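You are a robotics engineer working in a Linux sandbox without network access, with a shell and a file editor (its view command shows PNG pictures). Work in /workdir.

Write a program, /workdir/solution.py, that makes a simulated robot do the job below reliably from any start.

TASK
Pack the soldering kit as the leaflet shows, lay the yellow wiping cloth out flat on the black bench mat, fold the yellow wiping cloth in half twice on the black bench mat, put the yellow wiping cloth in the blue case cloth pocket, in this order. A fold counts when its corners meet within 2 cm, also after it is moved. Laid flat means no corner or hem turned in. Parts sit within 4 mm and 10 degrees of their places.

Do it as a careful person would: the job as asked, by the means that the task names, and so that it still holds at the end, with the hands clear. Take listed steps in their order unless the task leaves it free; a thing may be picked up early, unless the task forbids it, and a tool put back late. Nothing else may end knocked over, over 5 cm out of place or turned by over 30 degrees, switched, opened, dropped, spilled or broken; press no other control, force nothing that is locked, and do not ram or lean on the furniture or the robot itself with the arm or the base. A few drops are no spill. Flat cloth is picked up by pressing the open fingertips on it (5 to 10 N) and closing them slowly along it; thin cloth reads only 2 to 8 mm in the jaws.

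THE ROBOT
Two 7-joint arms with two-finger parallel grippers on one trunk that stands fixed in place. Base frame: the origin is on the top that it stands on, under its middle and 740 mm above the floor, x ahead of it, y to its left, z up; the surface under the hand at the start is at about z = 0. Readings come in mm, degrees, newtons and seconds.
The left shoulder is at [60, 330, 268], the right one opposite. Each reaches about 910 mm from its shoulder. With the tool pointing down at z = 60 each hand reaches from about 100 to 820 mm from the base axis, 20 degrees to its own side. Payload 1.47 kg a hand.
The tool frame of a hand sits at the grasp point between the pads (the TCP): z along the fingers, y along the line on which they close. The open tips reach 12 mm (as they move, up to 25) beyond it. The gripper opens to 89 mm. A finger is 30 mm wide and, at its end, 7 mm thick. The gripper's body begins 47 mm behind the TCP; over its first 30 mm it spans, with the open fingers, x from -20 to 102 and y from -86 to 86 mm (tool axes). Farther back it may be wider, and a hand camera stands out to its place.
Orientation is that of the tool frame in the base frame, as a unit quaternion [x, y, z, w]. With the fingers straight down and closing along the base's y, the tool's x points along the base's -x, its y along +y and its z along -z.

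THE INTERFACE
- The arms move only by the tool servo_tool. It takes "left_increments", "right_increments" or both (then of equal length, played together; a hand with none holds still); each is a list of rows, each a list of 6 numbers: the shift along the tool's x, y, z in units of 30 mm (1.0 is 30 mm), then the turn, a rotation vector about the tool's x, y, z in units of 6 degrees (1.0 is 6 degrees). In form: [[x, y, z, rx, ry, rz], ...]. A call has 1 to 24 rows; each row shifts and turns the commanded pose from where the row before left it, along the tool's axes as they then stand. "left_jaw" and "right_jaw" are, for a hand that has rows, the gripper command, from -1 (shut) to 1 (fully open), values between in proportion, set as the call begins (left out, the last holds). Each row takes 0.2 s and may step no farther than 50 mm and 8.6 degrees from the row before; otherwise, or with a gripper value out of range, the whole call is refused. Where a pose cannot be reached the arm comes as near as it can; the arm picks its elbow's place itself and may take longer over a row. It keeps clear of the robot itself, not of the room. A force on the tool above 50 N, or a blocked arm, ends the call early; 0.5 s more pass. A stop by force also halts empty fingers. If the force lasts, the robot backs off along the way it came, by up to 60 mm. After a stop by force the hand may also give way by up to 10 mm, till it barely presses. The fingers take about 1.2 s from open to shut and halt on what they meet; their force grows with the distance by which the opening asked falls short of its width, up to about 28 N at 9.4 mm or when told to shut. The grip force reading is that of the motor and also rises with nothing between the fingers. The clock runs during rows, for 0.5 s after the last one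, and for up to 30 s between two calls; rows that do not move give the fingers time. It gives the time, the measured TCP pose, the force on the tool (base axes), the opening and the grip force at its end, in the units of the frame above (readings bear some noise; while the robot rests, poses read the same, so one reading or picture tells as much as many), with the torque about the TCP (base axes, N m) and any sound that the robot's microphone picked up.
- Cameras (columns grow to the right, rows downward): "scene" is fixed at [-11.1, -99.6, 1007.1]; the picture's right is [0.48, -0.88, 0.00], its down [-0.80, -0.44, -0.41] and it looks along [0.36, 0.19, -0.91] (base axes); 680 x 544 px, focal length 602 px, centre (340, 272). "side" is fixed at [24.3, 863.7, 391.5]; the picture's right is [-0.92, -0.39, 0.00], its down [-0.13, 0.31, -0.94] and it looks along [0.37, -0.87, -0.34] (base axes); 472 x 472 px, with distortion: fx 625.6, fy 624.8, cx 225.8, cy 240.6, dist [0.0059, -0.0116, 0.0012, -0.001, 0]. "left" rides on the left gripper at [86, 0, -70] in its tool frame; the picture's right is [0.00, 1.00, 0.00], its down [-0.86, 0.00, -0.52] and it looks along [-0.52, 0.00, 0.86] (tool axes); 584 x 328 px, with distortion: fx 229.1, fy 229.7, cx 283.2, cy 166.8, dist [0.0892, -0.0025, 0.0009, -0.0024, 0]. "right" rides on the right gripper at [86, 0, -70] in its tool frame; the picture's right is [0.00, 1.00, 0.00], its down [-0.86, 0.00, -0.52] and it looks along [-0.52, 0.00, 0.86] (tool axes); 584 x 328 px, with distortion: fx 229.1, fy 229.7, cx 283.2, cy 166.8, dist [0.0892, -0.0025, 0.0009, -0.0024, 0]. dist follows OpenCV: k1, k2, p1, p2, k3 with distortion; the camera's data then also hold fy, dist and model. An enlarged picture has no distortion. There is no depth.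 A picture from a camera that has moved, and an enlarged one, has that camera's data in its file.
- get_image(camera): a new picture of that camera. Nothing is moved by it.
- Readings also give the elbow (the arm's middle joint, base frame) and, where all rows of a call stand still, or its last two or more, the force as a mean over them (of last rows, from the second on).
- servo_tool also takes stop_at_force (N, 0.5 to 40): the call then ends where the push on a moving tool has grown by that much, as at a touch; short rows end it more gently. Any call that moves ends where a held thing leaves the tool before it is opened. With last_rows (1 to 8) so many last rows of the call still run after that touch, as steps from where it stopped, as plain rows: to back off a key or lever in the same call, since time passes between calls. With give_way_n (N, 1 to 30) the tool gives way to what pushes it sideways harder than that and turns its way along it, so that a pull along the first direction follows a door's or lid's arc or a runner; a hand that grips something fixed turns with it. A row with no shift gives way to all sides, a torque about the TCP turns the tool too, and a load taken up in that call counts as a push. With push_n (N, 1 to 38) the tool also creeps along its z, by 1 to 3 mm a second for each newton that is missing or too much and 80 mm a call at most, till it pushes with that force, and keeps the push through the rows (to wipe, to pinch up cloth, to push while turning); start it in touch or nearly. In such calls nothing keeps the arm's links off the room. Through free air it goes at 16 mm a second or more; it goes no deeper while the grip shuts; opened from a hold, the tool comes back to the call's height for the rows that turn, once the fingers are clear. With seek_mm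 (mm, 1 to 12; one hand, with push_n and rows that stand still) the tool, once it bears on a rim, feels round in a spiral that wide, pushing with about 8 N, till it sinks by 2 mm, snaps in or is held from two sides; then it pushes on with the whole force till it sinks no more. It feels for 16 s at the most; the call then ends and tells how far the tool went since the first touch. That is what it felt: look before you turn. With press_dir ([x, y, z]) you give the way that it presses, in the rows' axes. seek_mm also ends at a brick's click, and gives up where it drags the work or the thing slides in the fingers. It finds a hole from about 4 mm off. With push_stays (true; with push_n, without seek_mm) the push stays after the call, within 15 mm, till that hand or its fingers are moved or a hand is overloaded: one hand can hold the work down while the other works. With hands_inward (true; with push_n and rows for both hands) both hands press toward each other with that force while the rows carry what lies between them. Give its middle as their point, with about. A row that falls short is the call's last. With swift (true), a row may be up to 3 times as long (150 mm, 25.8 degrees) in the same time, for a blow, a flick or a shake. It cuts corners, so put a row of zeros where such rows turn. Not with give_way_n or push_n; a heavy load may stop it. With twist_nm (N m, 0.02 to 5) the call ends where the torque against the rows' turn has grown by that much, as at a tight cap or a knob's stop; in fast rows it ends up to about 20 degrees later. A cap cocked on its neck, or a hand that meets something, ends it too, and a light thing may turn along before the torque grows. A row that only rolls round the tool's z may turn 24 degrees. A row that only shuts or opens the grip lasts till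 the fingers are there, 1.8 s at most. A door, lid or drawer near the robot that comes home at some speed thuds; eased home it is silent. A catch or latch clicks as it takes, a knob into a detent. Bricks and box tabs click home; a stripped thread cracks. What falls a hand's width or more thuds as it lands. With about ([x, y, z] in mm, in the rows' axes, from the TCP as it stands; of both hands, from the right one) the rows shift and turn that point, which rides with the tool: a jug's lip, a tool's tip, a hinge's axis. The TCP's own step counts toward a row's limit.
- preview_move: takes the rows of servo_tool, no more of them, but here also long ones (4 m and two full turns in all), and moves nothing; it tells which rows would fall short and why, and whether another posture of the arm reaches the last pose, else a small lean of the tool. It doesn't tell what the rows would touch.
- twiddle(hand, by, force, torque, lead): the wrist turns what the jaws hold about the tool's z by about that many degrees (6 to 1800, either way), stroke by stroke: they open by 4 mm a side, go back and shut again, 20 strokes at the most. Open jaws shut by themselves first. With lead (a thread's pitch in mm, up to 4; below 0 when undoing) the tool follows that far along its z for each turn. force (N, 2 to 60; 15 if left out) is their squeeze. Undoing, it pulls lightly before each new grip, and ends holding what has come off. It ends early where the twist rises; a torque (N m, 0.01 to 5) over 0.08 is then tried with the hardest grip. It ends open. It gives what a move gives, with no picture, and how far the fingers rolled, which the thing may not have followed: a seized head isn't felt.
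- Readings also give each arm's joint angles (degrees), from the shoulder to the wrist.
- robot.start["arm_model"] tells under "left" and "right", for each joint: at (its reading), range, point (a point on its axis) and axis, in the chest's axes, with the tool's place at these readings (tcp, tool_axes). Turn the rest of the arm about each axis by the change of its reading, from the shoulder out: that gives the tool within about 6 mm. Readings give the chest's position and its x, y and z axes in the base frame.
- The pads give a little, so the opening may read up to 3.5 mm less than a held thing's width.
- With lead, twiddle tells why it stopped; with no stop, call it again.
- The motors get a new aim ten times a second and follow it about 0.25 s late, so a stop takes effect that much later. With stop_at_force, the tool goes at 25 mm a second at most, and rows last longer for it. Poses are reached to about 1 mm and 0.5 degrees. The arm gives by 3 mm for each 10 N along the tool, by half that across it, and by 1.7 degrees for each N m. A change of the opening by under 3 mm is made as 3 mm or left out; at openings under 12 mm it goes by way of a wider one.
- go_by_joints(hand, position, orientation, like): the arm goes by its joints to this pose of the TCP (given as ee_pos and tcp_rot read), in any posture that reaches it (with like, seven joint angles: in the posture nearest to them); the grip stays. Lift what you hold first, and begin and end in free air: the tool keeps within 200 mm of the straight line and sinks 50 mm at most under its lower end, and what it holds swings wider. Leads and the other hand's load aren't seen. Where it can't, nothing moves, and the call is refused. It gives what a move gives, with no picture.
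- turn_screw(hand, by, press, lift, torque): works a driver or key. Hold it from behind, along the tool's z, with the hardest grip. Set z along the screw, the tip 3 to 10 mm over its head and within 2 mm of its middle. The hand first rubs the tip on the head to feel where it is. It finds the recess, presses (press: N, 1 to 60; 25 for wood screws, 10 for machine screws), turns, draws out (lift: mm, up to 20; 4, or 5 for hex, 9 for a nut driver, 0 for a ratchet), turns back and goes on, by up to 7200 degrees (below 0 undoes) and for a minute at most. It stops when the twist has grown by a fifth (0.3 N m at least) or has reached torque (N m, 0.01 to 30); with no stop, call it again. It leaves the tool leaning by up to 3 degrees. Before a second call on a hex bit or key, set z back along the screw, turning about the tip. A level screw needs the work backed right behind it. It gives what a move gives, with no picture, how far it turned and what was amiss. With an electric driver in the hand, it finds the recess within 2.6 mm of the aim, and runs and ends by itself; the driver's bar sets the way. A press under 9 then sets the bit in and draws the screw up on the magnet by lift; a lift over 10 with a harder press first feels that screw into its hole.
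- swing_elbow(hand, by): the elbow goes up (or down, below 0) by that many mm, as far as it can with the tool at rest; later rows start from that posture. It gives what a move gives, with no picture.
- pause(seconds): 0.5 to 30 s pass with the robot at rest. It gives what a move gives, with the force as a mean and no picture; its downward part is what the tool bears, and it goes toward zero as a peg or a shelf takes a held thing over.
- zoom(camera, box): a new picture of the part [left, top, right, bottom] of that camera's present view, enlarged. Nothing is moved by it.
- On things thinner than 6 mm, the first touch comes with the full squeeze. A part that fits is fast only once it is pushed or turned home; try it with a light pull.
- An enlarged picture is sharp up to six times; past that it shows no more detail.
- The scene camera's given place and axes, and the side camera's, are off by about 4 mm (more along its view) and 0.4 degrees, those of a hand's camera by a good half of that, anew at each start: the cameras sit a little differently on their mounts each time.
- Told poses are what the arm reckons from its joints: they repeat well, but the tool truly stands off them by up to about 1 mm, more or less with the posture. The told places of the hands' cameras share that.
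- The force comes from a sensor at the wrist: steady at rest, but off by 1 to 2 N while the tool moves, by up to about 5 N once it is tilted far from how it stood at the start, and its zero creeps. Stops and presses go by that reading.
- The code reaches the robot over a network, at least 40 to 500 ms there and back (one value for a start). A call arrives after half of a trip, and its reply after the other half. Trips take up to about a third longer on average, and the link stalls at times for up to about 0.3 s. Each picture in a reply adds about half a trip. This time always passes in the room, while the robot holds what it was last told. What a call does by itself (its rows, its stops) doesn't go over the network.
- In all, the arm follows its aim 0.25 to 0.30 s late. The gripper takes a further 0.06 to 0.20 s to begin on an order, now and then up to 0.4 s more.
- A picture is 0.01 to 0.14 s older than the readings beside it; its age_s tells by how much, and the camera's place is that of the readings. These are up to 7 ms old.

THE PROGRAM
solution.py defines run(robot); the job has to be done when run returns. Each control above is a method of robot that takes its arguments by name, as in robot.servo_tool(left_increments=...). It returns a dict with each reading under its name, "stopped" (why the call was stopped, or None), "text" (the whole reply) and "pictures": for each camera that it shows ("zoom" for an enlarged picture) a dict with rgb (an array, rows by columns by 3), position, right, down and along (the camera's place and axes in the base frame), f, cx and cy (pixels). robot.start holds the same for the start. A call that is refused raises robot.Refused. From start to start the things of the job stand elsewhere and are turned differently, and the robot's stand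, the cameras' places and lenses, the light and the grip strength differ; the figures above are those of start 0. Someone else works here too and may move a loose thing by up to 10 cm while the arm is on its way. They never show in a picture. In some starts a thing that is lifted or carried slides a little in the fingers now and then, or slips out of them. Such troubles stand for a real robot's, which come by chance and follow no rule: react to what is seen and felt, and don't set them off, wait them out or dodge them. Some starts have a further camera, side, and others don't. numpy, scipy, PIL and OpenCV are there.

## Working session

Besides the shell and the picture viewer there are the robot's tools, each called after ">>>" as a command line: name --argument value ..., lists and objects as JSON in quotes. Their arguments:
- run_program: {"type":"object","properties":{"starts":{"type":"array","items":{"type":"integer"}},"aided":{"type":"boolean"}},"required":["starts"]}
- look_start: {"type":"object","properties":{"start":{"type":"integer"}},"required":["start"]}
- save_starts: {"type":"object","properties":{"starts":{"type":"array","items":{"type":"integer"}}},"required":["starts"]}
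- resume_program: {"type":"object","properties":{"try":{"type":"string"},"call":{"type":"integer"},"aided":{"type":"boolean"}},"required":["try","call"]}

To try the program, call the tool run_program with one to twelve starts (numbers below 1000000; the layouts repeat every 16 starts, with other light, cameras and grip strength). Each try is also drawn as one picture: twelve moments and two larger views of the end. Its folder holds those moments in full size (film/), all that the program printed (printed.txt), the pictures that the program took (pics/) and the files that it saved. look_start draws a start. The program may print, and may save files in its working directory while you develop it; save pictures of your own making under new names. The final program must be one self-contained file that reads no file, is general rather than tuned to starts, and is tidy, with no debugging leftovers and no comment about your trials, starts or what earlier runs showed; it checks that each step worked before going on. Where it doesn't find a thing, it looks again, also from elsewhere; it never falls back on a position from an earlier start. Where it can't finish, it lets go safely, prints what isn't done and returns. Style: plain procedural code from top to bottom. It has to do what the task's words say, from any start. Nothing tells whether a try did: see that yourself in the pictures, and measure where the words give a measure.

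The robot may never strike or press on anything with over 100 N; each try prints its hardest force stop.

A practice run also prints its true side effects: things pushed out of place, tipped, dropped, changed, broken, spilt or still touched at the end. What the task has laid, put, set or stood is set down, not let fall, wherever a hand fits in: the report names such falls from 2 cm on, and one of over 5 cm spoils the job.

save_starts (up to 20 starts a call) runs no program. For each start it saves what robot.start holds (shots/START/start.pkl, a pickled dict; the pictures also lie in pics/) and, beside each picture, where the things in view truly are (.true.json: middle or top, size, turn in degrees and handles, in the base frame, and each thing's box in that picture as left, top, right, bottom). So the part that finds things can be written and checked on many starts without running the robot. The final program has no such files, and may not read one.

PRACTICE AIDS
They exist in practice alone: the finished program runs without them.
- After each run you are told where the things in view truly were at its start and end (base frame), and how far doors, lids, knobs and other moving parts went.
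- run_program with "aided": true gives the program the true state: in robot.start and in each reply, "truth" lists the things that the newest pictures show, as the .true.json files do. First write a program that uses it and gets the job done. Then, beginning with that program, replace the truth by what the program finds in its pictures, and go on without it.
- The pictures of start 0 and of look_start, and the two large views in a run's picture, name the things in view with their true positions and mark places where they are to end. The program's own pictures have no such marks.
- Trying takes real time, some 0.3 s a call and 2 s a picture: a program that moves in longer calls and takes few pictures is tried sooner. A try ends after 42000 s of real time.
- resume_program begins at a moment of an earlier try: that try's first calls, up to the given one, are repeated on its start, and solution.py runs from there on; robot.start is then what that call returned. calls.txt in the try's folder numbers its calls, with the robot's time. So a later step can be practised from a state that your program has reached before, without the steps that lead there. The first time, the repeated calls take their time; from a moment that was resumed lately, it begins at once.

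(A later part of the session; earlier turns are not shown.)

```bash
cd /workdir; cat src/a_head.py src/b_vision.py src/c_find.py
```

```text
"""Packs the soldering kit, lays the wiping cloth flat, folds it twice and stows it.

Lengths are in mm and angles in degrees. A thing's pose is a 4 x 4 matrix. A hand's
stance is (x, y, z, yaw, tilt, roll): at zero the fingers point down and the hand camera
is on the robot's side; a positive tilt raises the camera.
"""
import math

import cv2
import numpy as np
from scipy.ndimage import gaussian_filter1d, map_coordinates
from scipy.optimize import least_squares
from scipy.spatial.transform import Rotation


# ---------------------------------------------------------------- geometry

def turn(axis, degrees):
    return Rotation.from_euler(axis, degrees, degrees=True).as_matrix()


def frame(place=(0, 0, 0), rotation=np.eye(3)):
    pose = np.eye(4)
    pose[:3, :3], pose[:3, 3] = rotation, place
    return pose


def apply(pose, points):
    return np.asarray(points, float) @ pose[:3, :3].T + pose[:3, 3]


def nudge(step):
    """The pose for a small shift and rotation vector."""
    return frame(step[:3], Rotation.from_rotvec(step[3:], degrees=True).as_matrix())


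def heading(pose):
    return math.degrees(math.atan2(pose[1, 0], pose[0, 0]))


def unit(vectors):
    return vectors / (np.linalg.norm(vectors, axis=-1, keepdims=True) + 1e-9)


def lattice(*axes):
    return np.stack(np.meshgrid(*axes, indexing='ij'), -1).reshape(-1, len(axes)).astype(float)


def lathe(*rings):
    """Vertices of a round body from its (height, radius) rings."""
    a = np.linspace(0, 2 * np.pi, 32, endpoint=False)
    return np.vstack([np.c_[r * np.cos(a), r * np.sin(a), 0 * a + z] for z, r in rings])


def brick(x, y, z):
    """Vertices of a box that stands on the origin."""
    return lattice([-x / 2, x / 2], [-y / 2, y / 2], [0, z])


# ---------------------------------------------------------------- the things of the job

# Each part: its coloured convex pieces, its size, its recess in the case and the height
# on it that the fingertips reach down to. They are listed in the leaflet's order.
PARTS = {
    'gel bottle': dict(
        pieces=[('blue', lathe((62, 11), (75, 11), (76, 10))),
                ('white', lathe((0, 15.7), (1, 16.5), (57, 16.5), (62, 11.5)))],
        size=(33, 33, 76), recess=(-30.2, 12.9, 18.2), tips=40),
    'gas can': dict(
        pieces=[('orange', lathe((0, 18.8), (1, 19.7), (84, 19.7), (90, 14))),
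                ('black', lathe((90, 12.4), (105, 12.4), (106, 11.4)))],
        size=(40, 40, 106), recess=(-30.2, 73.9, 21.3), tips=55),
    'red brush': dict(
        pieces=[('red', lathe((0, 9.7), (2, 11.2), (69, 11.2), (72, 9))),
                ('white', lathe((73, 1.6), (95, 1.6))), ('black', lathe((96, 8.7), (120, 8.7)))],
        size=(22, 22, 120), recess=(-30.2, -38.1, 12.2), tips=40),
    'blue brush': dict(
        pieces=[('blue', lathe((0, 9.7), (2, 11.2), (69, 11.2), (72, 9))),
                ('white', lathe((73, 1.6), (95, 1.6))), ('black', lathe((96, 10.7), (120, 10.7)))],
        size=(22, 22, 120), recess=(-30.2, -82, 12.2), tips=40),
    'tape spool': dict(
        pieces=[('white', lathe((22, 20.8), (23.2, 20.8), (24, 20))), ('red', lathe((2, 20.4), (22, 20.4))),
                ('black', lathe((24, 11.4)))],
        size=(41, 41, 24), recess=(-92.2, -73, 22.1), tips=12),
    'solder reel': dict(
        pieces=[('green', lathe((39, 23.3), (41, 23.3), (42, 22.3))), ('green', lathe((0, 23.2), (3, 23.2)))],
        size=(47, 47, 42), recess=(-92.2, -4.1, 24.7), tips=18),
    'flux tin': dict(
        pieces=[('ochre', lathe((23, 26.2), (30, 26.2), (31, 25.2)))],
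        size=(52, 52, 31), recess=(-92.2, 69.8, 27.4), tips=15),
    'olive box': dict(
        pieces=[('tan', brick(31.6, 55.6, 27.8))],
        size=(32, 56, 28), recess=(-149.1, -55, 17.5, 29.5), tips=14),
    'abrasive block': dict(
        pieces=[('brown', brick(31.4, 77.4, 25.7))],
        size=(32, 78, 26), recess=(-149.1, 47.8, 17.5, 40.5), tips=13),
}
CASE_HALF = (180, 110)
CASE_WALL = 4
CASE_RIM = 38
CASE_FLOOR = 4
HIGH_FOAM, LOW_FOAM = 36, 18
HIGH_FOAM_X = (-57.4, -3.4)
MAT_HALF = (167.5, 190)
MAT_TOP = 2

# Each colour's hue and its tolerance.
COLOURS = {'orange': (26, 10), 'red': (2, 13), 'brown': (10, 13), 'tan': (36, 11), 'ochre': (42, 9),
           'yellow': (48, 11), 'green': (140, 28), 'blue': (218, 20)}


def is_round(name):
    return len(PARTS[name]['recess']) == 3


def foam_top(name):
    return HIGH_FOAM if PARTS[name]['recess'][0] > HIGH_FOAM_X[0] else LOW_FOAM


def seat(name, case):
    """The pose of a part when it sits in its recess."""
    return case @ frame((*PARTS[name]['recess'][:2], CASE_FLOOR))


def hull_of(name):
    """Vertices of the plain solid that encloses a part."""
    x, y, z = PARTS[name]['size']
    return lathe((0, x / 2), (z, x / 2)) if is_round(name) else brick(x, y, z)


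# ---------------------------------------------------------------- pictures

def white_gains(rgb):
    """Channel gains that turn a camera's greys neutral."""
    pixels = rgb.reshape(-1, 3)[::7].astype(float) + 1
    gains = np.ones(3)
    for share in (50, 40, 30):
        lit = pixels[(pixels.max(1) > 60) & (pixels.max(1) < 245)]
        tint = np.ptp(lit * gains, axis=1) / lit.max(1)
        grey = lit[tint <= np.percentile(tint, share)]
        gains = np.median(grey.mean(1, keepdims=True) / grey, 0)
    return gains


def prepare(picture, gains, mount):
    """A view: the picture in neutral colours, with its camera's corrected pose."""
    view = {key: picture[key] for key in ('f', 'cx', 'cy')}
    view['fy'] = picture.get('fy', picture['f'])
    view['dist'] = picture.get('dist', np.zeros(5))
    axes = np.column_stack([picture['right'], picture['down'], picture['along']])
    view['pose'] = frame(picture['position'], axes) @ mount
    view['rgb'] = cv2.GaussianBlur((picture['rgb'] * gains).astype(np.float32), (0, 0), 0.8)
    view['masks'] = {}
    return view


def project(view, points, camera=None):
    camera = view['pose'] if camera is None else camera
    local = (np.asarray(points, float) - camera[:3, 3]) @ camera[:3, :3]
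    depth = np.maximum(local[..., 2], 1)
    x, y = np.clip(local[..., 0] / depth, -3, 3), np.clip(local[..., 1] / depth, -3, 3)
    k1, k2, p1, p2, k3 = view['dist']
    r2 = x * x + y * y
    radial = 1 + r2 * (k1 + r2 * (k2 + r2 * k3))
    u = x * radial + 2 * p1 * x * y + p2 * (r2 + 2 * x * x)
    v = y * radial + p1 * (r2 + 2 * y * y) + 2 * p2 * x * y
    return np.stack([view['f'] * u + view['cx'], view['fy'] * v + view['cy']], -1)


def in_view(view, pixels, margin=2):
    return ((pixels > margin) & (pixels < np.array(view['rgb'].shape[1::-1]) - margin)).all(-1)


def pixels_per_mm(view, points):
    return view['f'] / np.maximum((points - view['pose'][:3, 3]) @ view['pose'][:3, 2], 20)


def ramp(value, middle, width):
    return np.clip((value - middle) / width + 0.5, 0, 1)


def mask(view, colour):
    """How much each pixel has the colour; a clear difference amounts to about 1."""
    if colour not in view['masks']:
        rgb = view['rgb']
        top, low = rgb.max(2), rgb.min(2)
        if colour == 'white':
            value = np.log(low + 10) / 1.3
        elif colour == 'black':
            value = -np.log(top + 10) / 1.3
        elif colour == 'mat':
            value = ramp(-top / (np.percentile(top, 6) + 5), -1.4, .4)
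        elif colour == 'not foam':
            red = rgb[..., 0] - 0.6 * np.maximum(rgb[..., 2] - rgb[..., 0], 0)
            value = -np.sqrt(np.maximum(red, 14)) / 3.5
        else:
            hue, tolerance = COLOURS[colour]
            off = np.abs((cv2.cvtColor(rgb, cv2.COLOR_RGB2HSV)[..., 0] - hue + 180) % 360 - 180)
            value = ramp(-off, -tolerance, 6) * ramp((top - low) / (top + 40), .26, .16)
        view['masks'][colour] = value.astype(np.float32)
    return view['masks'][colour]


def sample(image, pixels):
    return map_coordinates(image, [pixels[..., 1] - .5, pixels[..., 0] - .5], order=1, mode='nearest')


def bench_map(view, image, corner, shape, step, height):
    """The picture laid onto a level plane: rows run along x and columns along y."""
    points = lattice(np.arange(shape[0]) * step + corner[0], np.arange(shape[1]) * step + corner[1], [height])
    pixels = project(view, points)
    return (sample(image, pixels) * in_view(view, pixels)).reshape(shape).astype(np.float32)


def cover(view, solids):
    """The pixels that these convex solids hide."""
    hidden = np.zeros(view['rgb'].shape[:2], np.float32)
    for vertices in solids:
        cv2.fillConvexPoly(hidden, cv2.convexHull(project(view, vertices).astype(np.int32)), 1)
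    return hidden


# ---------------------------------------------------------------- fitting models to edges

def outline(view, pose, vertices):
    """Points along a convex solid's outline (own frame), with outward normals in the picture."""
    pixels = project(view, apply(pose, vertices)).astype(np.float32)
    ring = cv2.convexHull(pixels, returnPoints=False)[:, 0]
    ring = np.r_[ring, ring[0]]
    along = np.r_[0, np.cumsum(np.linalg.norm(np.diff(vertices[ring], axis=0), axis=1))]
    marks = np.arange(1, along[-1], 2.0)
    if not len(marks):
        return np.empty((0, 3)), np.empty((0, 2))
    points, ahead = (np.column_stack([np.interp(marks + shift, along, axis, period=along[-1])
                                      for axis in vertices[ring].T]) for shift in (-0.2, 0.2))
    here = project(view, apply(pose, points))
    normals = unit(project(view, apply(pose, ahead)) - here) @ [[0, -1], [1, 0]]
    return points, normals * np.sign(((here - pixels.mean(0)) * normals).sum(1, keepdims=True))


def part_edges(name, hidden=None):
    """A function that lists the part's visible edges as (colour, points, normals)."""
    def edges(view, pose):
        pieces = sorted(PARTS[name]['pieces'],
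                        key=lambda piece: np.linalg.norm(apply(pose, piece[1].mean(0)) - view['pose'][:3, 3]))
        found = []
        for index, (colour, vertices) in enumerate(pieces):
            points, normals = outline(view, pose, vertices)
            pixels = project(view, apply(pose, points))
            free = sample(cover(view, [apply(pose, near) for _, near in pieces[:index]]), pixels) < .5
            found.append((colour, points[free], normals[free]))
        return found
    return edges


def level_edges(colour, points, outward, solids=()):
    """The same for level edges; outward points away from the colour."""
    def edges(view, pose):
        here = project(view, apply(pose, points))
        normals = unit(project(view, apply(pose, points + np.cross(outward, [0, 0, 1]))) - here) @ [[0, -1], [1, 0]]
        normals *= np.sign(((project(view, apply(pose, points + outward)) - here) * normals).sum(1, keepdims=True))
        free = sample(cv2.dilate(cover(view, solids), np.ones((7, 7))), here) < .5
        return [(colour, points[free], normals[free])]
    return edges


def rectangle(x, y, half_x, half_y, z, count=10):
    """Points on a level rectangle's sides, and their outward directions."""
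    t = np.linspace(-.85, .85, count)
    sides = [(np.c_[0 * t + s, t], [s, 0, 0]) for s in (-1, 1)] + [(np.c_[t, 0 * t + s], [0, s, 0]) for s in (-1, 1)]
    points = np.vstack([np.c_[side * [half_x, half_y] + [x, y], 0 * t + z] for side, _ in sides])
    return points, np.repeat([way for _, way in sides], count, 0).astype(float)


def case_edges(solids=()):
    """The rims of the recesses and of the foam."""
    points, outward = [], []
    for name, part in PARTS.items():
        x, y, *half = part['recess']
        if is_round(name):
            spokes = lathe((0, 1))
            rim = spokes * half[0] + [x, y, foam_top(name)], spokes
        else:
            rim = rectangle(x, y, *half, foam_top(name))
        points.append(rim[0])
        outward.append(rim[1])
    inner_x, inner_y = np.array(CASE_HALF) - CASE_WALL
    step, pocket = HIGH_FOAM_X
    for near, far, z in ((-inner_x, step, LOW_FOAM), (step, pocket, HIGH_FOAM)):
        rim, ways = rectangle((near + far) / 2, 0, (far - near) / 2, inner_y, z, 14)
        keep = np.abs(rim[:, 0] - step) > 1
        points.append(rim[keep])
        outward.append(-ways[keep])
    return level_edges('not foam', np.vstack(points), np.vstack(outward), solids)


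def match_edges(view, pose, edges, reach):
    """Where the picture shows each model edge, within reach (mm) of where it is expected."""
    steps = np.linspace(-1, 1, 41)
    found, expected = [], 0
    for colour, points, normals in edges(view, pose):
        world = apply(pose, points)
        scale = pixels_per_mm(view, world)
        span = np.maximum(reach * scale, 2.5)
        here = project(view, world)
        lines = here[:, None] + normals[:, None] * (span[:, None] * steps)[..., None]
        seen = in_view(view, lines).all(1)
        way = normals[:, None]
        gap = way * np.maximum(2.5, .12 * span)[:, None, None]
        fall = sample(mask(view, colour), lines - gap) - sample(mask(view, colour), lines + gap)
        gap = way * np.maximum(.7, .04 * span)[:, None, None]
        contrast = np.linalg.norm([sample(channel, lines - gap) - sample(channel, lines + gap)
                                   for channel in view['rgb'].transpose(2, 0, 1)], axis=0)
        merit = gaussian_filter1d(np.clip(fall, 0, .4) * contrast, 1, axis=1) * (1 - .3 * steps ** 2)
        best = merit.argmax(1)
        rows = np.arange(len(points))
        good = seen & (fall[rows, best] > .15) & (best > 0) & (best < len(steps) - 1)
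        found.append((points[good], lines[rows, best][good], (normals / scale[:, None])[good]))
        expected += seen.sum()
    return [np.concatenate(column) for column in zip(*found)], expected


def snap(views, edges, pose, freedom, reach, mount_freedom=(0,) * 6, pivot=np.eye(4)):
    """Fits a model to the edges in some views of one camera.

    freedom tells how far the pose may be off along and about the axes of a pivot on the model,
    mount_freedom the same for the camera. Returns the pose, the camera's correction and the share of
    the model's edges that the pictures bear out.
    """
    spread = np.r_[freedom, mount_freedom].astype(float)
    free = spread > 0

    def unpack(x):
        step = np.zeros(12)
        step[free] = x * spread[free]
        return pose @ pivot @ nudge(step[:6]) @ np.linalg.inv(pivot), nudge(step[6:])

    def misfit(x, matches):
        fitted, mount = unpack(x)
        return np.concatenate([((project(view, apply(fitted, points), view['pose'] @ mount) - pixels) * normals).sum(1)
                               for view, ((points, pixels, normals), _) in zip(views, matches)])

    x = np.zeros(free.sum())
    for window in [reach] + [w for w in (10, 7, 5, 3.5, 2.5, 1.5) if w <= reach] + [1.5]:
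        fitted, mount = unpack(x)
        matches = [match_edges({**view, 'pose': view['pose'] @ mount}, fitted, edges, window) for view in views]
        if sum(len(match[0][0]) for match in matches) < 12:
            return pose, np.eye(4), 0.0
        soft = window / 5

        def residuals(x):
            off = misfit(x, matches)
            return np.r_[np.sign(off) * np.sqrt(np.log1p((off / soft) ** 2)), x]
        x = least_squares(residuals, x, diff_step=None, max_nfev=25).x
    tolerance = max(0.7, 0.8 / float(pixels_per_mm(views[0], pose[:3, 3])))
    support = (np.abs(misfit(x, matches)) < tolerance).sum() / max(sum(match[1] for match in matches), 30)
    return (*unpack(x), float(support))


# ---------------------------------------------------------------- finding things

BENCH_CORNER, BENCH_SIZE = np.array([60, -750]), np.array([560, 1500])


def find_pattern(view, colour, pattern, height):
    """The level pose at which a weight pattern (4 mm cells) best matches a colour."""
    image = mask(view, colour)
    corner = BENCH_CORNER - 200
    shape = tuple((BENCH_SIZE + 400) // 4)
    seen = bench_map(view, np.ones_like(image), corner, shape, 4, height)
    plan = bench_map(view, image - np.median(image), corner, shape, 4, height)
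    middle = (np.array(pattern.shape[::-1]) - 1) / 2
    best = -np.inf, None
    for angle in range(-24, 25, 3):
        turned = cv2.warpAffine(pattern, cv2.getRotationMatrix2D(tuple(middle), angle, 1), pattern.shape[::-1])
        _, score, _, (column, row) = cv2.minMaxLoc(cv2.matchTemplate(plan * seen, turned, cv2.TM_CCORR))
        if score > best[0]:
            best = score, frame((*(corner + 4 * (np.array([row, column]) + middle[::-1])), 0), turn('z', angle))
    return best[1]


def pattern_cells(half):
    """The x and y of a pattern's cells, with room to turn it."""
    axis = np.arange(-max(half) - 60, max(half) + 61, 4.0)
    return np.meshgrid(axis, axis, indexing='ij')


def find_case(view, solids=()):
    x, y = pattern_cells(CASE_HALF)
    inside = (np.abs(x) < CASE_HALF[0]) & (np.abs(y) < CASE_HALF[1])
    near = (np.abs(x) < CASE_HALF[0] + 24) & (np.abs(y) < CASE_HALF[1] + 24)
    blue = inside & (x > HIGH_FOAM_X[1])
    for part in PARTS.values():
        cx, cy, *half = part['recess']
        if len(half) == 1:
            blue |= np.hypot(x - cx, y - cy) < half[0]
        else:
            blue |= (np.abs(x - cx) < half[0]) & (np.abs(y - cy) < half[1])
    guess = find_pattern(view, 'blue', np.where(blue, 1, -1.0 * near).astype(np.float32), LOW_FOAM)
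    pose, _, support = snap([view], case_edges(solids), guess, (20, 20, 3, .3, .3, 5), 12)
    return frame((*pose[:2, 3], 0), turn('z', heading(pose))), support


def find_mat(view):
    x, y = pattern_cells(MAT_HALF)
    depth = np.minimum(MAT_HALF[0] - np.abs(x), MAT_HALF[1] - np.abs(y))
    pattern = np.select([depth > 50, depth > 0, depth > -24], [.3, 1, -1], 0).astype(np.float32)
    guess = find_pattern(view, 'mat', pattern, MAT_TOP)
    edges = level_edges('black', *rectangle(0, 0, *MAT_HALF, MAT_TOP, 30))
    pose, _, support = snap([view], edges, guess, (20, 20, 0, 0, 0, 5), 12)
    return pose, support


def likeness(view, name, poses):
    """For each pose, how well the part's colours fill its outline and end there."""
    ways = lathe((0, 1))[::2, :2]
    scores = []
    for colour, vertices in PARTS[name]['pieces']:
        vertices = vertices[::4] if len(vertices) > 8 else vertices
        world = np.einsum('pij,vj->pvi', poses[:, :3, :3], vertices) + poses[:, None, :3, 3]
        pixels = project(view, world)
        middle = pixels.mean(1, keepdims=True)
        axis = np.linalg.svd(pixels - middle, full_matrices=False)
        stretch = np.einsum('dk,pk,pkj->pdj', ways, 1 / (axis.S + 1e-6), axis.Vh)
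        rim = np.take_along_axis(pixels, (stretch @ pixels.transpose(0, 2, 1)).argmax(2)[..., None], 1)
        rim = (rim + np.roll(rim, 2, 1)) / 2
        outer = rim + unit(stretch + np.roll(stretch, 2, 1)) * 6 * pixels_per_mm(view, world.mean(1))[:, None, None]
        inner = np.concatenate([middle + (rim - middle) * share for share in (.65, .87)], 1)
        image = mask(view, colour)
        score = np.clip(sample(image, inner).mean(1) - sample(image, outer).mean(1), -1, 1)
        scores.append(score * in_view(view, middle[:, 0]))
    return scores[0] if len(scores) == 1 else .7 * scores[0] + .3 * np.mean(scores[1:], 0)


def postures(name, usual):
    """The rotations in which a part may rest: the usual one, or the others."""
    upright, lying = [np.eye(3)], [turn('y', 90)]
    if 'brush' in name:
        return lying if usual else []
    if usual:
        return upright
    return lying + [turn('y', 180)] if is_round(name) else lying + [turn('x', 90)]


def find_part(view, name, usual=True, area=None, floor=lambda places: MAT_TOP):
    """The part's pose and how sure that is (0 to 1). area tells which places to search."""
    colour, vertices = PARTS[name]['pieces'][0]
    best = None, 0.0
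    for posture in postures(name, usual):
        level = frame((0, 0, -apply(frame(rotation=posture), hull_of(name))[:, 2].min()), posture)
        middle = apply(level, vertices.mean(0))
        places = lattice(*[np.arange(c, c + s, 3.0) for c, s in zip(BENCH_CORNER, BENCH_SIZE)], [middle[2]])
        if area is not None:
            places = places[area(places)]
        places[:, 2] += floor(places)
        pixels = project(view, places)
        seeds = in_view(view, pixels)
        if colour in COLOURS:
            seeds &= sample(mask(view, colour), pixels) > .3
        places = places[seeds]
        if not len(places):
            continue
        spins = [0] if is_round(name) and abs(posture[2, 2]) > .5 else range(0, 360 if is_round(name) else 180, 12)
        poses = []
        for spin in spins:
            batch = np.repeat([frame(rotation=turn('z', spin)) @ frame(-middle) @ level], len(places), 0)
            batch[:, :3, 3] += places
            poses.append(batch)
        scores = np.concatenate([likeness(view, name, batch) for batch in poses])
        poses, centres = np.concatenate(poses), np.tile(places, (len(spins), 1))
        for _ in range(3):
            index = scores.argmax()
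            if scores[index] < .2:
                break
            pose, sure = refit(view, name, poses[index], 5)
            if sure > best[1]:
                best = pose, sure
            scores[np.linalg.norm(centres - centres[index], axis=1) < 20] = 0
    return best


def refit(view, name, pose, reach):
    """Fits a resting part near a pose. Returns its pose and how sure that is."""
    level = np.abs(pose[2, :3]) < .5
    freedom = np.r_[10 * level, 10 * ~level]
    if is_round(name):
        freedom[5] = 0
    pose, _, support = snap([view], part_edges(name), pose, freedom, reach)
    return pose, support * float(ramp(likeness(view, name, pose[None])[0], .3, .5))
```

```bash
cd /workdir; cat src/d_motion.py src/e_look.py
```

```text
# ---------------------------------------------------------------- moving the hands

HANDS = ('left', 'right')
SIDE = {'left': 1, 'right': -1}
DOWN = np.diag([-1.0, 1, -1])
FULL_OPENING = 89
FINGER_HALF = 15
REST_JOINTS = [33, -42, -52, 112, -32, 96, -163]
UP = np.array([0, 0, 1.0, 0, 0, 0])


class Unfinished(Exception):
    """A step can't be done; the text tells what is left."""


def other(hand):
    return 'right' if hand == 'left' else 'left'


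def pose_of(stance):
    x, y, z, yaw, tilt, roll = stance
    return frame((x, y, z), turn('ZXY', (yaw, roll, tilt)) @ DOWN)


def stance_of(pose, hand):
    """The stance for a tool pose, with the yaw within the range of that hand's wrist."""
    yaw, roll, tilt = Rotation.from_matrix(pose[:3, :3] @ DOWN).as_euler('ZXY', degrees=True)
    yaw = SIDE[hand] * ((SIDE[hand] * yaw + 70) % 360 - 70)
    return np.r_[pose[:3, 3], yaw, tilt, roll]


def tool(job, hand):
    reading = job['reading']
    return frame(reading[hand + '_ee_pos'], Rotation.from_quat(reading[hand + '_tcp_rot']).as_matrix())


def stance(job, hand):
    return stance_of(tool(job, hand), hand)


def opening(job, hand):
    return job['reading'][hand + '_opening']


def tip_reach(width):
    """How far the fingertips reach beyond the TCP at an opening."""
    return math.sqrt(55 ** 2 - (width / 2 - 9) ** 2) - 30


def rows_through(stances):
    poses = [pose_of(each) for each in stances]
    steps = [np.linalg.inv(a) @ b for a, b in zip(poses, poses[1:])]
    return [[*map(float, step[:3, 3] / 30), *map(float, Rotation.from_matrix(step[:3, :3]).as_rotvec(degrees=True) / 6)]
            for step in steps]


def follow(job, paths, **options):
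    """Plays each hand's stances, one a row. Returns why it was stopped, or None."""
    rows = {hand: rows_through([stance(job, hand), *path]) for hand, path in paths.items()}
    for first in range(0, max(map(len, rows.values())), 24):
        calls = {hand + '_increments': each[first:first + 24] for hand, each in rows.items()}
        job['reading'] = job['robot'].servo_tool(**calls, **options)
        if job['reading']['stopped']:
            return job['reading']['stopped']
    return None


def move(job, goals, speed=150, **options):
    """Takes each hand straight to its stance, easing in and out."""
    starts = {hand: stance(job, hand) for hand in goals}
    spans = [np.abs(goals[hand] - starts[hand]) for hand in goals]
    count = math.ceil(max(max(np.linalg.norm(span[:3]) / (speed * .2), span[3:].sum() / 6.5) for span in spans) + .01)
    if 'stop_at_force' in options or count < 3:
        shares = np.arange(1, count + 1) / count
    else:
        pace = np.r_[.3, .7, np.ones(count - 2), .7, .3]
        shares = np.cumsum(pace) / pace.sum()
    return follow(job, {hand: starts[hand] + np.outer(shares, goals[hand] - starts[hand]) for hand in goals}, **options)


def set_jaws(job, widths, **options):
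    calls = {hand + '_increments': [[0.0] * 6] for hand in widths}
    calls.update({hand + '_jaw': float(np.clip(2 * width / FULL_OPENING - 1, -1, 1)) for hand, width in widths.items()})
    job['reading'] = job['robot'].servo_tool(**calls, **options)


def hindrance(job, hand, stances):
    """None if the arm can follow these stances from where it is, else 'end' or 'way'."""
    path = [stance(job, hand)]
    for goal in stances:
        count = math.ceil(np.abs(goal - path[-1])[3:].sum() / 70 + .01)
        path += list(np.linspace(path[-1], goal, count + 1)[1:])
    try:
        text = job['robot'].preview_move(**{hand + '_increments': rows_through(path)[:24]})['text']
    except job['robot'].Refused:
        return 'way'
    if 'fall short' not in text:
        return None
    log('   cannot', hand, [list(map(int, each)) for each in stances], job['reading'][hand + '_joint angles'], text)
    return 'end' if 'no clear posture' in text else 'way'


def first_in_reach(job, hand, ways, before=(), after=()):
    """The first of these ways that the arm can follow, or None."""
    for way in ways:
        reason = hindrance(job, hand, [*before, *way, *after])
        if reason != 'way':
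            return None if reason else way
    return None


# ---------------------------------------------------------------- keeping clear

def hand_boxes(width):
    """The gripper, its camera and the wrist as (low, high) corners in the tool frame."""
    half, tip = width / 2, tip_reach(width)
    fingers = [[(-FINGER_HALF, half, tip - 25), (FINGER_HALF, half + 9, tip)],
               [(-FINGER_HALF, half, tip - 48), (FINGER_HALF, half + 15, tip - 25)],
               [(-FINGER_HALF, half, -85), (FINGER_HALF, half + 41, tip - 48)]]
    mirrored = [[(low[0], -high[1], low[2]), (high[0], -low[1], high[2])] for low, high in fingers]
    body = [[(-20, -55, -80), (20, 55, -47)], [(-38, -58, -150), (38, 58, -80)], [(-55, -55, -300), (55, 55, -150)],
            [(68, -18, -100), (102, 18, -50)], [(30, -10, -135), (80, 10, -80)]]
    return np.array(fingers + mirrored + body, float)


def box_corners(boxes):
    return np.array([lattice(*box.T) for box in boxes])


def surface(name):
    """Points all over a part, in its own frame."""
    x, y, z = PARTS[name]['size']
    heights = np.linspace(0, z, int(z // 10) + 2)
    if is_round(name):
        return np.vstack([lathe(*[(h, x / 2) for h in heights])[::2], lathe((z, x / 5))[::8]])
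    return lattice(np.linspace(-x / 2, x / 2, 5), np.linspace(-y / 2, y / 2, 10), heights)


def case_surface():
    points = lattice(np.linspace(-CASE_HALF[0], CASE_HALF[0], 37), np.linspace(-CASE_HALF[1], CASE_HALF[1], 23), [0])
    points[:, 2] = case_height(points)
    return points


def case_height(points):
    """The height of the case's foam, walls or pocket floor at places in its own frame."""
    x, y = points[..., 0], points[..., 1]
    pocket = (x > HIGH_FOAM_X[1] + 4) & (x < CASE_HALF[0] - CASE_WALL) & (np.abs(y) < CASE_HALF[1] - CASE_WALL)
    return np.select([pocket, x > HIGH_FOAM_X[0] - 4], [CASE_FLOOR, CASE_RIM], LOW_FOAM + CASE_RIM - HIGH_FOAM)


def leaflet_surface():
    """The space of the leaflet, which leans back from the mat's far edge, in the mat's frame."""
    points = lattice([0], np.arange(-230, 221, 15), np.arange(0, 271, 15))
    points[:, 0] = MAT_HALF[0] + 5 + .48 * points[:, 2]
    return points


def obstacles(job, but=None):
    clouds = [apply(job['case'], case_surface()), apply(job['mat'], leaflet_surface()), job['cloth']]
    return np.vstack(clouds + [apply(pose, surface(name)) for name, pose in job['parts'].items() if name != but])


def gap(pose, boxes, points):
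    """The least distance of boxes that ride with the tool from the points and the bench."""
    local = (points - pose[:3, 3]) @ pose[:3, :3]
    local = local[(np.abs(local - [0, 0, -100]) < [150, 130, 240]).all(1)]
    outside = np.maximum(np.maximum(boxes[:, :1] - local, local - boxes[:, 1:]), 0)
    middles, halves = boxes.mean(1), np.ptp(boxes, axis=1) / 2
    lowest = (apply(pose, middles)[:, 2] - halves @ np.abs(pose[2, :3])).min() - MAT_TOP
    return min(np.linalg.norm(outside, axis=2).min(initial=50), lowest)


def route(start, goal, boxes, points, via=None):
    """The lowest clear way up, across and down from one stance to another."""
    for height in np.arange(max(start[2], goal[2]), 400, 12):
        corners = [np.r_[each[:2], height, each[3:]] for each in (start, goal)]
        if via is not None:
            corners.insert(1, np.r_[via, height, (start[3:] + goal[3:]) / 2])
        legs = [np.linspace(a, b, int(np.abs(b - a).sum() / 25) + 2) for a, b in zip(corners, corners[1:])]
        if all(gap(pose_of(each), boxes, points) > 12 for each in np.vstack(legs)):
            break
    return corners + [goal]


def routes(hand, start, goal, boxes, points, vias=()):
    """Routes in order of preference: low and short ones first, then ones that bend away from the arm's foot."""
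    def cost(way):
        return way[0][2] + .2 * np.linalg.norm(np.diff(np.array(way)[:, :2], axis=0), axis=1).sum()
    yield from sorted((route(start, goal, boxes, points, via) for via in (None, *vias)), key=cost)[:2]
    middle = (start[:2] + goal[:2]) / 2
    for shift in ((70, -30), (130, -90)):
        yield route(start, goal, boxes, points, middle + np.array(shift) * [1, SIDE[hand]])


def go_along(job, hand, stances, speed=200):
    for goal in stances:
        if np.abs(goal - stance(job, hand)).max() > 2:
            stopped = move(job, {hand: goal}, speed)
            if stopped:
                return stopped
    return None


def travel(job, hand, goal):
    """Takes an empty hand to a stance by a clear route. Returns whether it got there."""
    goal = np.array(goal, float)
    way = route(stance(job, hand), goal, hand_boxes(opening(job, hand)), obstacles(job))
    return not go_along(job, hand, way) and np.abs(stance(job, hand) - goal).max() < 5


def parking(hand):
    return np.array([330, 590 * SIDE[hand], 370, 30 * SIDE[hand], 0, 0], float)


def park(job, hands=HANDS):
    """Raises the hands and takes them out to the sides, clear of the work and of the cameras."""
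    for hand in hands:
        here = stance(job, hand)
        if here[2] < 250:
            travel(job, hand, np.r_[np.clip(here[0], 300, 400), here[1], 260, here[3], 0, 0])
    goals = {hand: parking(hand) for hand in hands if np.abs(stance(job, hand) - parking(hand)).max() > 10}
    if goals:
        move(job, goals, 220)
    for hand in hands:
        if np.abs(np.subtract(job['reading'][hand + '_joint angles'], REST_JOINTS)).max() > 40:
            rest = pose_of(parking(hand))
            log('  rewinding', hand, job['reading'][hand + '_joint angles'])
            try:
                job['reading'] = job['robot'].go_by_joints(
                    hand=hand, position=rest[:3, 3].tolist(), like=REST_JOINTS,
                    orientation=Rotation.from_matrix(rest[:3, :3]).as_quat().tolist())
            except job['robot'].Refused as refusal:
                log('  refused', refusal)
                continue

# ---------------------------------------------------------------- looking

def take(job, camera, around=None):
    """A new view from a camera, enlarged around some points if they are given."""
    if around is None:
        picture = job['robot'].get_image(camera=camera)['pictures'][camera]
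    else:
        whole = job['cameras'][camera]
        mounted = tool(job, camera) @ whole['pose'] if camera in HANDS else whole['pose']
        pixels, size = project(whole, around, mounted), np.array(whole['rgb'].shape[1::-1])
        half = np.minimum(max(*(np.ptp(pixels, axis=0) / size), 1 / 6), 1) * size / 2
        middle = np.clip((pixels.min(0) + pixels.max(0)) / 2, half, size - half)
        box = [int(value) for value in np.r_[middle - half, middle + half]]
        picture = job['robot'].zoom(camera=camera, box=box)['pictures']['zoom']
    return prepare(picture, job['gains'][camera], job['mounts'][camera])


def block_around(pose, half, height):
    return apply(pose, brick(2 * half[0], 2 * half[1], height))


def hiding(job, hand=None):
    """The solids that may hide some of the case: the parts and a looking hand's fingers."""
    solids = [apply(pose, hull_of(name)) for name, pose in job['parts'].items()]
    if hand in HANDS:
        solids += list(apply(tool(job, hand), box_corners(hand_boxes(opening(job, hand))[:6])))
    return solids


def view_stance(hand, place, yaw, height):
    """A stance from which the hand's camera looks down on a place."""
    back = turn('z', yaw) @ [.4 * (height + 70) - 86, 0, 0]
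    return np.r_[place[:2] - back[:2], height, yaw, 0, 0]


def survey_case(job):
    """Finds the case and the mat, and with the case sets the cameras' errors right."""
    park(job)
    scene = take(job, 'scene')
    (job['case'], case_support), (job['mat'], mat_support) = find_case(scene), find_mat(scene)
    for y in (300, 0, -300):
        if min(case_support, mat_support) > .35:
            break
        hand = 'left' if y >= 0 else 'right'
        move(job, {hand: np.array([230, y, 380, 0, 0, 0.0])})
        view = take(job, hand)
        job['case'], case_support = max((job['case'], case_support), find_case(view), key=lambda found: found[1])
        job['mat'], mat_support = max((job['mat'], mat_support), find_mat(view), key=lambda found: found[1])
        park(job)
    if min(case_support, mat_support) < .25:
        raise Unfinished('the case or the mat was not found')

    foam = job['case'] @ frame((-80, 0, 0))
    views = []
    for yaw in (180, 90, 0):
        travel(job, 'left', view_stance('left', np.maximum(foam[:3, 3], [285, -np.inf, 0]), yaw, 175))
        views.append(take(job, 'left', block_around(foam, (105, 115), HIGH_FOAM)))
    guess = find_case(views[-1])[0]
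    job['case'], mount, support = snap(views, case_edges(), guess, (20, 20, 0, 0, 0, 5), 10, (2, 2, 2, .2, .2, .2))
    if support < .6:
        raise Unfinished('the case could not be measured')
    job['mounts']['left'] = mount
    park(job)
    calibrate(job, 'scene', (4, 4, 6, .4, .4, .4))
    travel(job, 'right', (*apply(job['case'], (-50, -150, 170)), -90, 45, 0))
    calibrate(job, 'right', (2, 2, 2, .2, .2, .2))


def calibrate(job, camera, freedom):
    view = take(job, camera, block_around(job['case'] @ frame((-70, 0, 0)), (115, 115), HIGH_FOAM))
    _, mount, support = snap([view], case_edges(hiding(job, camera)), job['case'], (0,) * 6, 15, freedom)
    log('calibrate', camera, support, mount[:3, 3])
    if support > .25:
        job['mounts'][camera] = job['mounts'][camera] @ mount


def loose(job):
    return [name for name in PARTS if name not in job['packed']]


def work_area(job):
    """A test for places where a loose part can be: on or near the mat, short of the leaflet."""
    def inside(places):
        x, y, _ = apply(np.linalg.inv(job['mat']), places).T
        return (x > -MAT_HALF[0] - 120) & (x < MAT_HALF[0] + 10) & (np.abs(y) < MAT_HALF[1] + 120)
    return inside


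def track(job, view, name, area=None, least=.5):
    """Updates a part's pose from a view. Returns whether the view shows the part."""
    shown = name in job['parts'] and in_view(view, project(view, job['parts'][name][:3, 3]))
    pose, sure = refit(view, name, job['parts'][name], 5) if shown else (None, 0)
    if sure < .6:
        pose, sure = max((pose, sure), find_part(view, name, area=area or work_area(job)), key=lambda found: found[1])
    if sure > least:
        job['parts'][name] = pose
    return sure > least


def lookouts(job):
    """Views of the mat and of the case from the hands' cameras, taken one by one as they are asked for."""
    for hand, base, place, yaw in (('left', 'mat', (-70, 30), 90), ('right', 'mat', (-70, -60), -90),
                                   ('left', 'mat', (0, 0), 0), ('left', 'case', (0, 0), 90)):
        park(job, [other(hand)])
        travel(job, hand, view_stance(hand, apply(job[base], (*place, 0)), yaw, 230))
        yield take(job, hand)


def survey_parts(job, names):
    """Finds the named parts, from the scene camera or else from the hands' cameras. Returns the missing ones."""
    park(job)
    view = take(job, 'scene', block_around(job['mat'] @ frame((-20, 0, 0)), np.add(MAT_HALF, 30), 60))
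    job['mat'] = max((job['mat'], .3), find_mat(view), key=lambda found: found[1])[0]
    cloth = bench_map(view, mask(view, 'yellow'), BENCH_CORNER, tuple(BENCH_SIZE // 8), 8, 10) > .5
    cells = np.argwhere(cv2.morphologyEx(cloth.astype(np.uint8), cv2.MORPH_OPEN, np.ones((9, 9))))
    job['cloth'] = np.c_[cells * 8 + BENCH_CORNER, np.full(len(cells), 12)]
    missing = [name for name in names if not track(job, view, name)]
    for view in lookouts(job) if missing else ():
        missing = [name for name in missing if not track(job, view, name)]
        if not missing:
            break
    return missing
```

```bash
cd /workdir; cat src/f_pack.py src/y_run.py src/z_dev.py
```

```text
# ---------------------------------------------------------------- packing the kit

HOVER = 60
GRIP_MARGIN = 14
RELEASE_MARGIN = 7
PROBES = ([(0, 0), (1.6, 0), (-1.6, 0)], [(0, 0), (0, 1.5), (0, -1.5)], [(0, 0), (3.2, 0), (-3.2, 0)])


def grips(name, lying):
    """The ways to hold a part: the tool's pose in the part's frame, the width and a cost."""
    x, y, _ = PARTS[name]['size']
    if not is_round(name):
        choices = [(90, tilt, x, abs(tilt) / 10) for tilt in (0, 20, -20)] + [(0, tilt, y, 5) for tilt in (0, 25)]
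    elif lying:
        choices = [(0, tilt, x, abs(tilt - 67) / 5) for tilt in (67, 75)]
    else:
        choices = [(0, tilt, x, abs(tilt) / 4) for tilt in (0, 12, 28)]
    for yaw, tilt, width, cost in choices:
        tip, sine, cosine = tip_reach(width), math.sin(math.radians(abs(tilt))), math.cos(math.radians(tilt))
        back = (tip - 9) * sine
        if lying:
            back = max(back, tip * sine + FINGER_HALF * cosine - (width / 2 - 2))
        height = PARTS[name]['tips'] + tip * cosine + FINGER_HALF * sine - (2 if tilt and not lying else 0)
        yield pose_of((*(turn('z', yaw) @ [back * np.sign(tilt), 0, height]), yaw, tilt, 0)), width, cost


def levelled(name, pose):
    """A lying round part's pose, spun about its axis till its x points up."""
    if not is_round(name) or abs(pose[2, 2]) > .5:
        return pose
    across = unit(np.cross(pose[:3, 2], [0, 0, 1]))
    return frame(pose[:3, 3], np.column_stack([np.cross(across, pose[:3, 2]), across, pose[:3, 2]]))


def spun(pose, spin):
    return pose @ frame(rotation=turn('z', spin))


def with_part(name, grip, width):
    """The hand's boxes and one around the part that it holds."""
    points = apply(np.linalg.inv(grip), hull_of(name))
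    return np.concatenate([hand_boxes(width), [[points.min(0), points.max(0)]]])


def wrist_cost(hand, goal):
    yaw = SIDE[hand] * goal[3]
    return math.inf if not -25 < yaw < 250 else max(0, 10 - yaw) / 15 + max(0, yaw - 110) / 60


def rise(name):
    """How far over its seat a part is held to be lined up."""
    return foam_top(name) - CASE_FLOOR + 14


def plan_transfer(job, name):
    """Chooses a hand, a grip and routes that take a part from where it is to its recess."""
    part, target = levelled(name, job['parts'][name]), seat(name, job['case'])
    lying = abs(part[2, 2]) < .5
    points = obstacles(job, but=name)
    spins = range(0, 360, 15 if is_round(name) else 180)
    options = []
    for grip, width, grip_cost in grips(name, lying):
        ends = []
        for pose, choices, margin in ((part, [0] if lying else spins, GRIP_MARGIN), (target, spins, RELEASE_MARGIN)):
            boxes = hand_boxes(min(width + margin, FULL_OPENING))
            near = points[points[:, 2] > foam_top(name)] if pose is target else points
            rooms = [(spin, min(gap(frame((0, 0, lift)) @ spun(pose, spin) @ grip, boxes, near) for lift in (8, 35)))
                     for spin in choices]
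            ends.append([(spin, 12 * max(0, 1 - room / 12) ** 2) for spin, room in rooms if room > 1.5])
        for hand in HANDS:
            for pick_spin, pick_cost in ends[0]:
                pick = stance_of(spun(part, pick_spin) @ grip, hand)
                for place_spin, place_cost in ends[1]:
                    place = stance_of(spun(target, place_spin) @ grip, hand)
                    cost = (grip_cost + pick_cost + place_cost + wrist_cost(hand, pick) + wrist_cost(hand, place)
                            + abs(pick[3] - place[3]) / 150 + (stance(job, hand)[2] > 350))
                    for end in (pick, place):
                        wrist = apply(pose_of(end), [0, 0, -250])
                        stretch = np.hypot(wrist[0] - 60, wrist[1] - 330 * SIDE[hand])
                        cost += max(0, stretch - 640) / 12 + max(0, 190 - stretch) / 25
                    if lying:
                        cost += 4 * (1 - pose_of(place)[1, 2] * -SIDE[hand])
                    options.append(dict(cost=cost, hand=hand, grip=grip, width=width, pick=pick, place=place,
                                        pick_spin=pick_spin, place_spin=place_spin))
    options = sorted((plan for plan in options if plan['cost'] < math.inf), key=lambda plan: plan['cost'])
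    for hand in dict.fromkeys(plan['hand'] for plan in options):
        park(job, [other(hand)])
        plan = first_workable(job, name, [plan for plan in options if plan['hand'] == hand])
        if plan:
            return {**plan, 'lying': lying}
    return None


def first_workable(job, name, options):
    """The first of one hand's options that its arm can carry out, with its routes."""
    approaches, beyond = {}, set()
    vias = apply(job['case'], [(x, -CASE_HALF[1] - 45, 0) for x in (-140, 60)])[:, :2]
    for plan in options:
        hand, pick, place = plan['hand'], plan['pick'], plan['place']
        start, end = [tuple(np.round(each)) for each in (pick, place)]
        if end in beyond or len(beyond) + len(approaches) > 12:
            continue
        if start not in approaches:
            boxes = hand_boxes(min(plan['width'] + GRIP_MARGIN, FULL_OPENING))
            ways = routes(hand, stance(job, hand), pick + HOVER * UP, boxes, obstacles(job))
            approaches[start] = first_in_reach(job, hand, ways, after=[pick])
        if approaches[start]:
            boxes = with_part(name, plan['grip'], plan['width'])
            ways = routes(hand, pick, place + rise(name) * UP, boxes, obstacles(job, but=name), vias)
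            carry = first_in_reach(job, hand, ways, [*approaches[start], pick], [place])
            if carry:
                return {**plan, 'approach': approaches[start], 'carry': carry}
            beyond.add(end)
    return None


def pick_up(job, name, plan):
    """Goes to the part, looks at it once more and grips it. Returns whether it is held."""
    hand, width = plan['hand'], plan['width']
    spread = min(width + GRIP_MARGIN, FULL_OPENING)
    set_jaws(job, {hand: spread})
    go_along(job, hand, plan['approach'])
    view = take(job, hand)
    if not track(job, view, name):
        del job['parts'][name]
        return False
    for each in loose(job):
        if each != name:
            track(job, view, each, lambda places: np.linalg.norm(places[:, :2] - plan['pick'][:2], axis=1) < 130)
    part = levelled(name, job['parts'][name])
    spins = [plan['pick_spin']] if is_round(name) else (0, 180)
    pick = min((stance_of(spun(part, spin) @ plan['grip'], hand) for spin in spins),
               key=lambda each: abs(each[3] - plan['pick'][3]))
    room = gap(pose_of(pick + 8 * UP), hand_boxes(spread), obstacles(job, but=name))
    if np.abs(pick - plan['pick']).max() > 15 or room < .5:
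        return False
    move(job, {hand: pick + (HOVER - 5) * UP})
    stopped = move(job, {hand: pick}, stop_at_force=6)
    there, sure = refit(close_view(job, hand, name, part), name, part, 5)
    log('  before grip', bool(stopped), sure, (there - part)[:3, 3])
    if stopped or sure < .2 or np.linalg.norm((there - part)[:3, 3]) > 4:
        move(job, {hand: pick + HOVER * UP})
        return False
    set_jaws(job, {hand: width - 11})
    if not holds(job, hand, width):
        set_jaws(job, {hand: spread})
        move(job, {hand: pick + HOVER * UP})
        return False
    part = tool(job, hand) @ np.linalg.inv(plan['grip'])
    part[2, 3] = job['parts'][name][2, 3]
    fitted, sure = refit(close_view(job, hand, name, part), name, part, 2.5)
    log('  gripped', sure, np.linalg.inv(part)[:3] @ fitted[:, 3], opening(job, hand))
    plan['grip'] = np.linalg.inv(fitted if sure > .3 else part) @ tool(job, hand)
    return True


def holds(job, hand, width):
    return -5 < opening(job, hand) - width < 3


def close_view(job, hand, name, pose):
    size = np.array(PARTS[name]['size'])
    return take(job, hand, block_around(pose, size[:2] / 2 + 14, size[2]))


def measure_in_hand(job, name, plan):
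    """The tool's pose in the held part's frame, allowing for a slide and a swing between the pads."""
    hand, grip = plan['hand'], plan['grip']
    expected = tool(job, hand) @ np.linalg.inv(grip)
    view = close_view(job, hand, name, expected)
    across = unit(grip[:3, 1] * [1, 1, 0])
    pads = frame(apply(grip, (0, 0, 8)), np.column_stack([np.cross(across, [0, 0, 1]), across, [0, 0, 1]]))
    slips = lattice(range(-9, 10, 3) if plan['lying'] else [0], [0], range(-21, 10, 3), [0], range(-30, 31, 5), [0])
    poses = np.array([expected @ pads @ nudge(step) @ np.linalg.inv(pads) for step in slips])
    slipped = poses[(likeness(view, name, poses) - .002 * np.abs(slips).sum(1)).argmax()]
    freedom = (2, .3, 2, 0, 1.5, 0) if plan['lying'] else (.15, .15, 1.5, 0, .5, 0)
    fits = [snap([view], part_edges(name), guess, freedom, 3.5, pivot=pads) for guess in (expected, slipped)]
    part, _, support = fits[fits[1][2] > fits[0][2] + .1]
    for fit in fits:
        step = np.linalg.inv(pads) @ np.linalg.inv(expected) @ fit[0] @ pads
        log('  in hand', fit[2], step[:3, 3], Rotation.from_matrix(step[:3, :3]).as_rotvec(degrees=True), 'at', apply(fit[0], (0, 0, PARTS[name]['size'][2] / 2)))
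    return np.linalg.inv(part) @ tool(job, hand) if support > .3 else grip


def creep(job, hand, goal, force):
    """Goes slowly to a stance, till the hand meets something."""
    here = stance(job, hand)
    count = math.ceil(np.linalg.norm((goal - here)[:3]) / 2 + .01)
    return follow(job, {hand: np.linspace(here, goal, count + 1)[1:]}, stop_at_force=force)


def lower_in(job, hand, goal, depth, offsets):
    """Feels for the recess at these offsets from a stance that lies depth below its rim, and goes in."""
    for offset in offsets:
        aim = goal + np.r_[turn('z', goal[3])[:2, :2] @ offset, 0, 0, 0, 0]
        move(job, {hand: aim + (depth + 5) * UP}, 60)
        if not creep(job, hand, aim + max(depth - 6, 0) * UP, 3):
            stopped = move(job, {hand: aim}, stop_at_force=7)
            log('  lowered', offset, bool(stopped), stance(job, hand) - aim, job['reading'][hand + '_force'])
            if stance(job, hand)[2] < aim[2] + depth / 4:
                return True
        log('  rim', offset, stance(job, hand) - aim - depth * UP, job['reading'][hand + '_force'], job['reading'][hand + '_ft_torque'])
        move(job, {hand: np.r_[stance(job, hand)[:2], aim[2] + depth + 5, aim[3:]]}, 60)
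    return False


def put_in(job, name, plan):
    """Lines the held part up with its recess, lowers it and lets go. Returns whether it went in."""
    hand, width = plan['hand'], plan['width']
    for offsets in PROBES:
        plan['grip'] = measure_in_hand(job, name, plan)
        job['parts'][name] = tool(job, hand) @ np.linalg.inv(plan['grip'])
        view = take(job, hand)
        case, _, support = snap([view], case_edges(hiding(job, hand)), job['case'], (4, 4, 1.5, .2, .2, 1), 5)
        log('  case', support, case[:3, 3] - job['case'][:3, 3])
        goal = stance_of(spun(seat(name, case), plan['place_spin']) @ plan['grip'], hand)
        tips = apply(pose_of(goal), box_corners(hand_boxes(width + RELEASE_MARGIN)[[0, 3]]))[..., 2].min()
        short = max(0, foam_top(name) + case[2, 3] + 3 - tips)
        above = np.r_[goal[:2], stance(job, hand)[2], goal[3:]]
        went_in = lower_in(job, hand, goal + short * UP, foam_top(name) - CASE_FLOOR - short, offsets)
        if not holds(job, hand, width):
            return False
        if went_in:
            set_jaws(job, {hand: width + RELEASE_MARGIN})
            job['parts'][name] = seat(name, job['case'])
            move(job, {hand: withdrawn(job, name, hand)}, 100)
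            log('  seated', *sits(job, take(job, hand), name))
            return True
        move(job, {hand: above})
    return False


def withdrawn(job, name, hand):
    """The stance that frees the open fingers from a part that stands in its recess."""
    here = stance(job, hand)
    if here[4] > 45:
        return here + np.r_[-45 * tool(job, hand)[:3, 2], 0, 0, 0]
    return here + (PARTS[name]['size'][2] - PARTS[name]['tips'] + 15) * UP


def sits(job, view, name):
    """Whether a view shows the part in its recess."""
    target = seat(name, job['case'])
    pose, _, support = snap([view], part_edges(name), target, (2, 2, 2, 2, 2, 0), 3.5)
    top = (0, 0, PARTS[name]['size'][2])
    return support, apply(pose, top) - apply(target, top), likeness(view, name, pose[None])[0]


def put_back(job, name, plan):
    """Sets the held part down where it was taken from."""
    hand = plan['hand']
    goal = stance_of(plan['rest'] @ plan['grip'], hand)
    boxes = with_part(name, plan['grip'], plan['width'])
    way = route(stance(job, hand), goal + 25 * UP, boxes, obstacles(job, but=name))
    go_along(job, hand, way, 150)
    creep(job, hand, goal - 10 * UP, 4)
    set_jaws(job, {hand: plan['width'] + GRIP_MARGIN})
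    move(job, {hand: stance(job, hand) + HOVER * UP})


def pack_part(job, name):
    for _ in range(6):
        if name not in job['parts'] and survey_parts(job, [name]):
            continue
        plan = plan_transfer(job, name)
        if plan is None:
            log('NO WAY', name)
            return
        log(name, plan['hand'], round(plan['cost'], 1), plan['pick'], plan['place'], [round(way[2]) for way in plan['carry']])
        if not pick_up(job, name, plan):
            log('  not picked', job['reading']['stopped'], opening(job, plan['hand']))
            continue
        hand = plan['hand']
        plan['rest'] = tool(job, hand) @ np.linalg.inv(plan['grip'])
        carry = [np.r_[stance(job, hand)[:2], plan['carry'][0][2], stance(job, hand)[3:]]] + plan['carry'][1:]
        stopped = go_along(job, hand, carry, 150)
        log('  carried', stopped, opening(job, hand))
        if not stopped and holds(job, hand, plan['width']) and put_in(job, name, plan):
            job['packed'].append(name)
            return
        log('LOST', name, opening(job, hand), stance(job, hand))
        if holds(job, hand, plan['width']):
            put_back(job, name, plan)
        del job['parts'][name]
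    log('NOT PACKED', name)


def pack_kit(job):
    survey_case(job)
    log('case', job['case'][:3, 3], heading(job['case']), [m[:3, 3] for m in job['mounts'].values()])
    log('missing', survey_parts(job, list(PARTS)))
    for name in PARTS:
        pack_part(job, name)


# ---------------------------------------------------------------- the job

def begin(robot):
    """What the program knows, as it stands at the start."""
    job = dict(robot=robot, reading=robot.start, gains={}, mounts={}, cameras={}, parts={}, packed=[],
               cloth=np.empty((0, 3)))
    for camera in ('scene', *HANDS):
        picture = robot.start['pictures'][camera]
        job['gains'][camera], job['mounts'][camera] = white_gains(picture['rgb']), np.eye(4)
        whole = job['cameras'][camera] = prepare(picture, job['gains'][camera], np.eye(4))
        if camera in HANDS:
            whole['pose'] = np.linalg.inv(tool(job, camera)) @ whole['pose']
    return job


def run(robot):
    job = begin(robot)
    try:
        pack_kit(job)
    except Unfinished as problem:
        print('Not done:', problem)
    park(job)
    take(job, 'scene')
    pickle.dump({k: v for k, v in job.items() if k != 'robot'}, open('job.pkl', 'wb'))


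import pickle, traceback, time, os
np.set_printoptions(precision=1, suppress=True, linewidth=200)
_T0 = time.time()
_STATE = {}
def log(*a):
    with open('log.txt', 'a') as f:
        print('[%4d %5.1f #%d]' % (time.time() - _T0, _STATE.get('time', 0), _STATE.get('n', 0)), *[round(x, 2) if isinstance(x, float) else x for x in a], file=f)
def start_number():
    return int(os.getcwd().split('start')[-1].split('_')[0].split('/')[0])
class Spy:
    def __init__(self, robot):
        self.robot, self.start, self.Refused = robot, robot.start, robot.Refused
    def __getattr__(self, name):
        def call(**k):
            t = time.time()
            _STATE['n'] = _STATE.get('n', 0) + 1
            r = getattr(self.robot, name)(**k)
            _STATE['time'] = r.get('time', _STATE.get('time', 0))
            with open('spy.txt', 'a') as f:
                print('#%d %s real %.1f sim %.1f' % (_STATE['n'], name, time.time() - t, _STATE['time']), {a: (len(b) if 'incr' in a else b) for a, b in k.items()},
                      r['text'].replace('\n', ' | ') if name not in ('get_image', 'zoom') else '', file=f)
            if r.get('truth'):
                with open('truth.txt', 'a') as f:
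                    print(_STATE['n'], repr([(t['name'], t.get('centre', t.get('top')), t.get('yaw'), t.get('tilt'), t.get('own_corners')) for t in r['truth']]), file=f)
            return r
        return call
_run = run
def run(robot):
    _run(Spy(robot))
```

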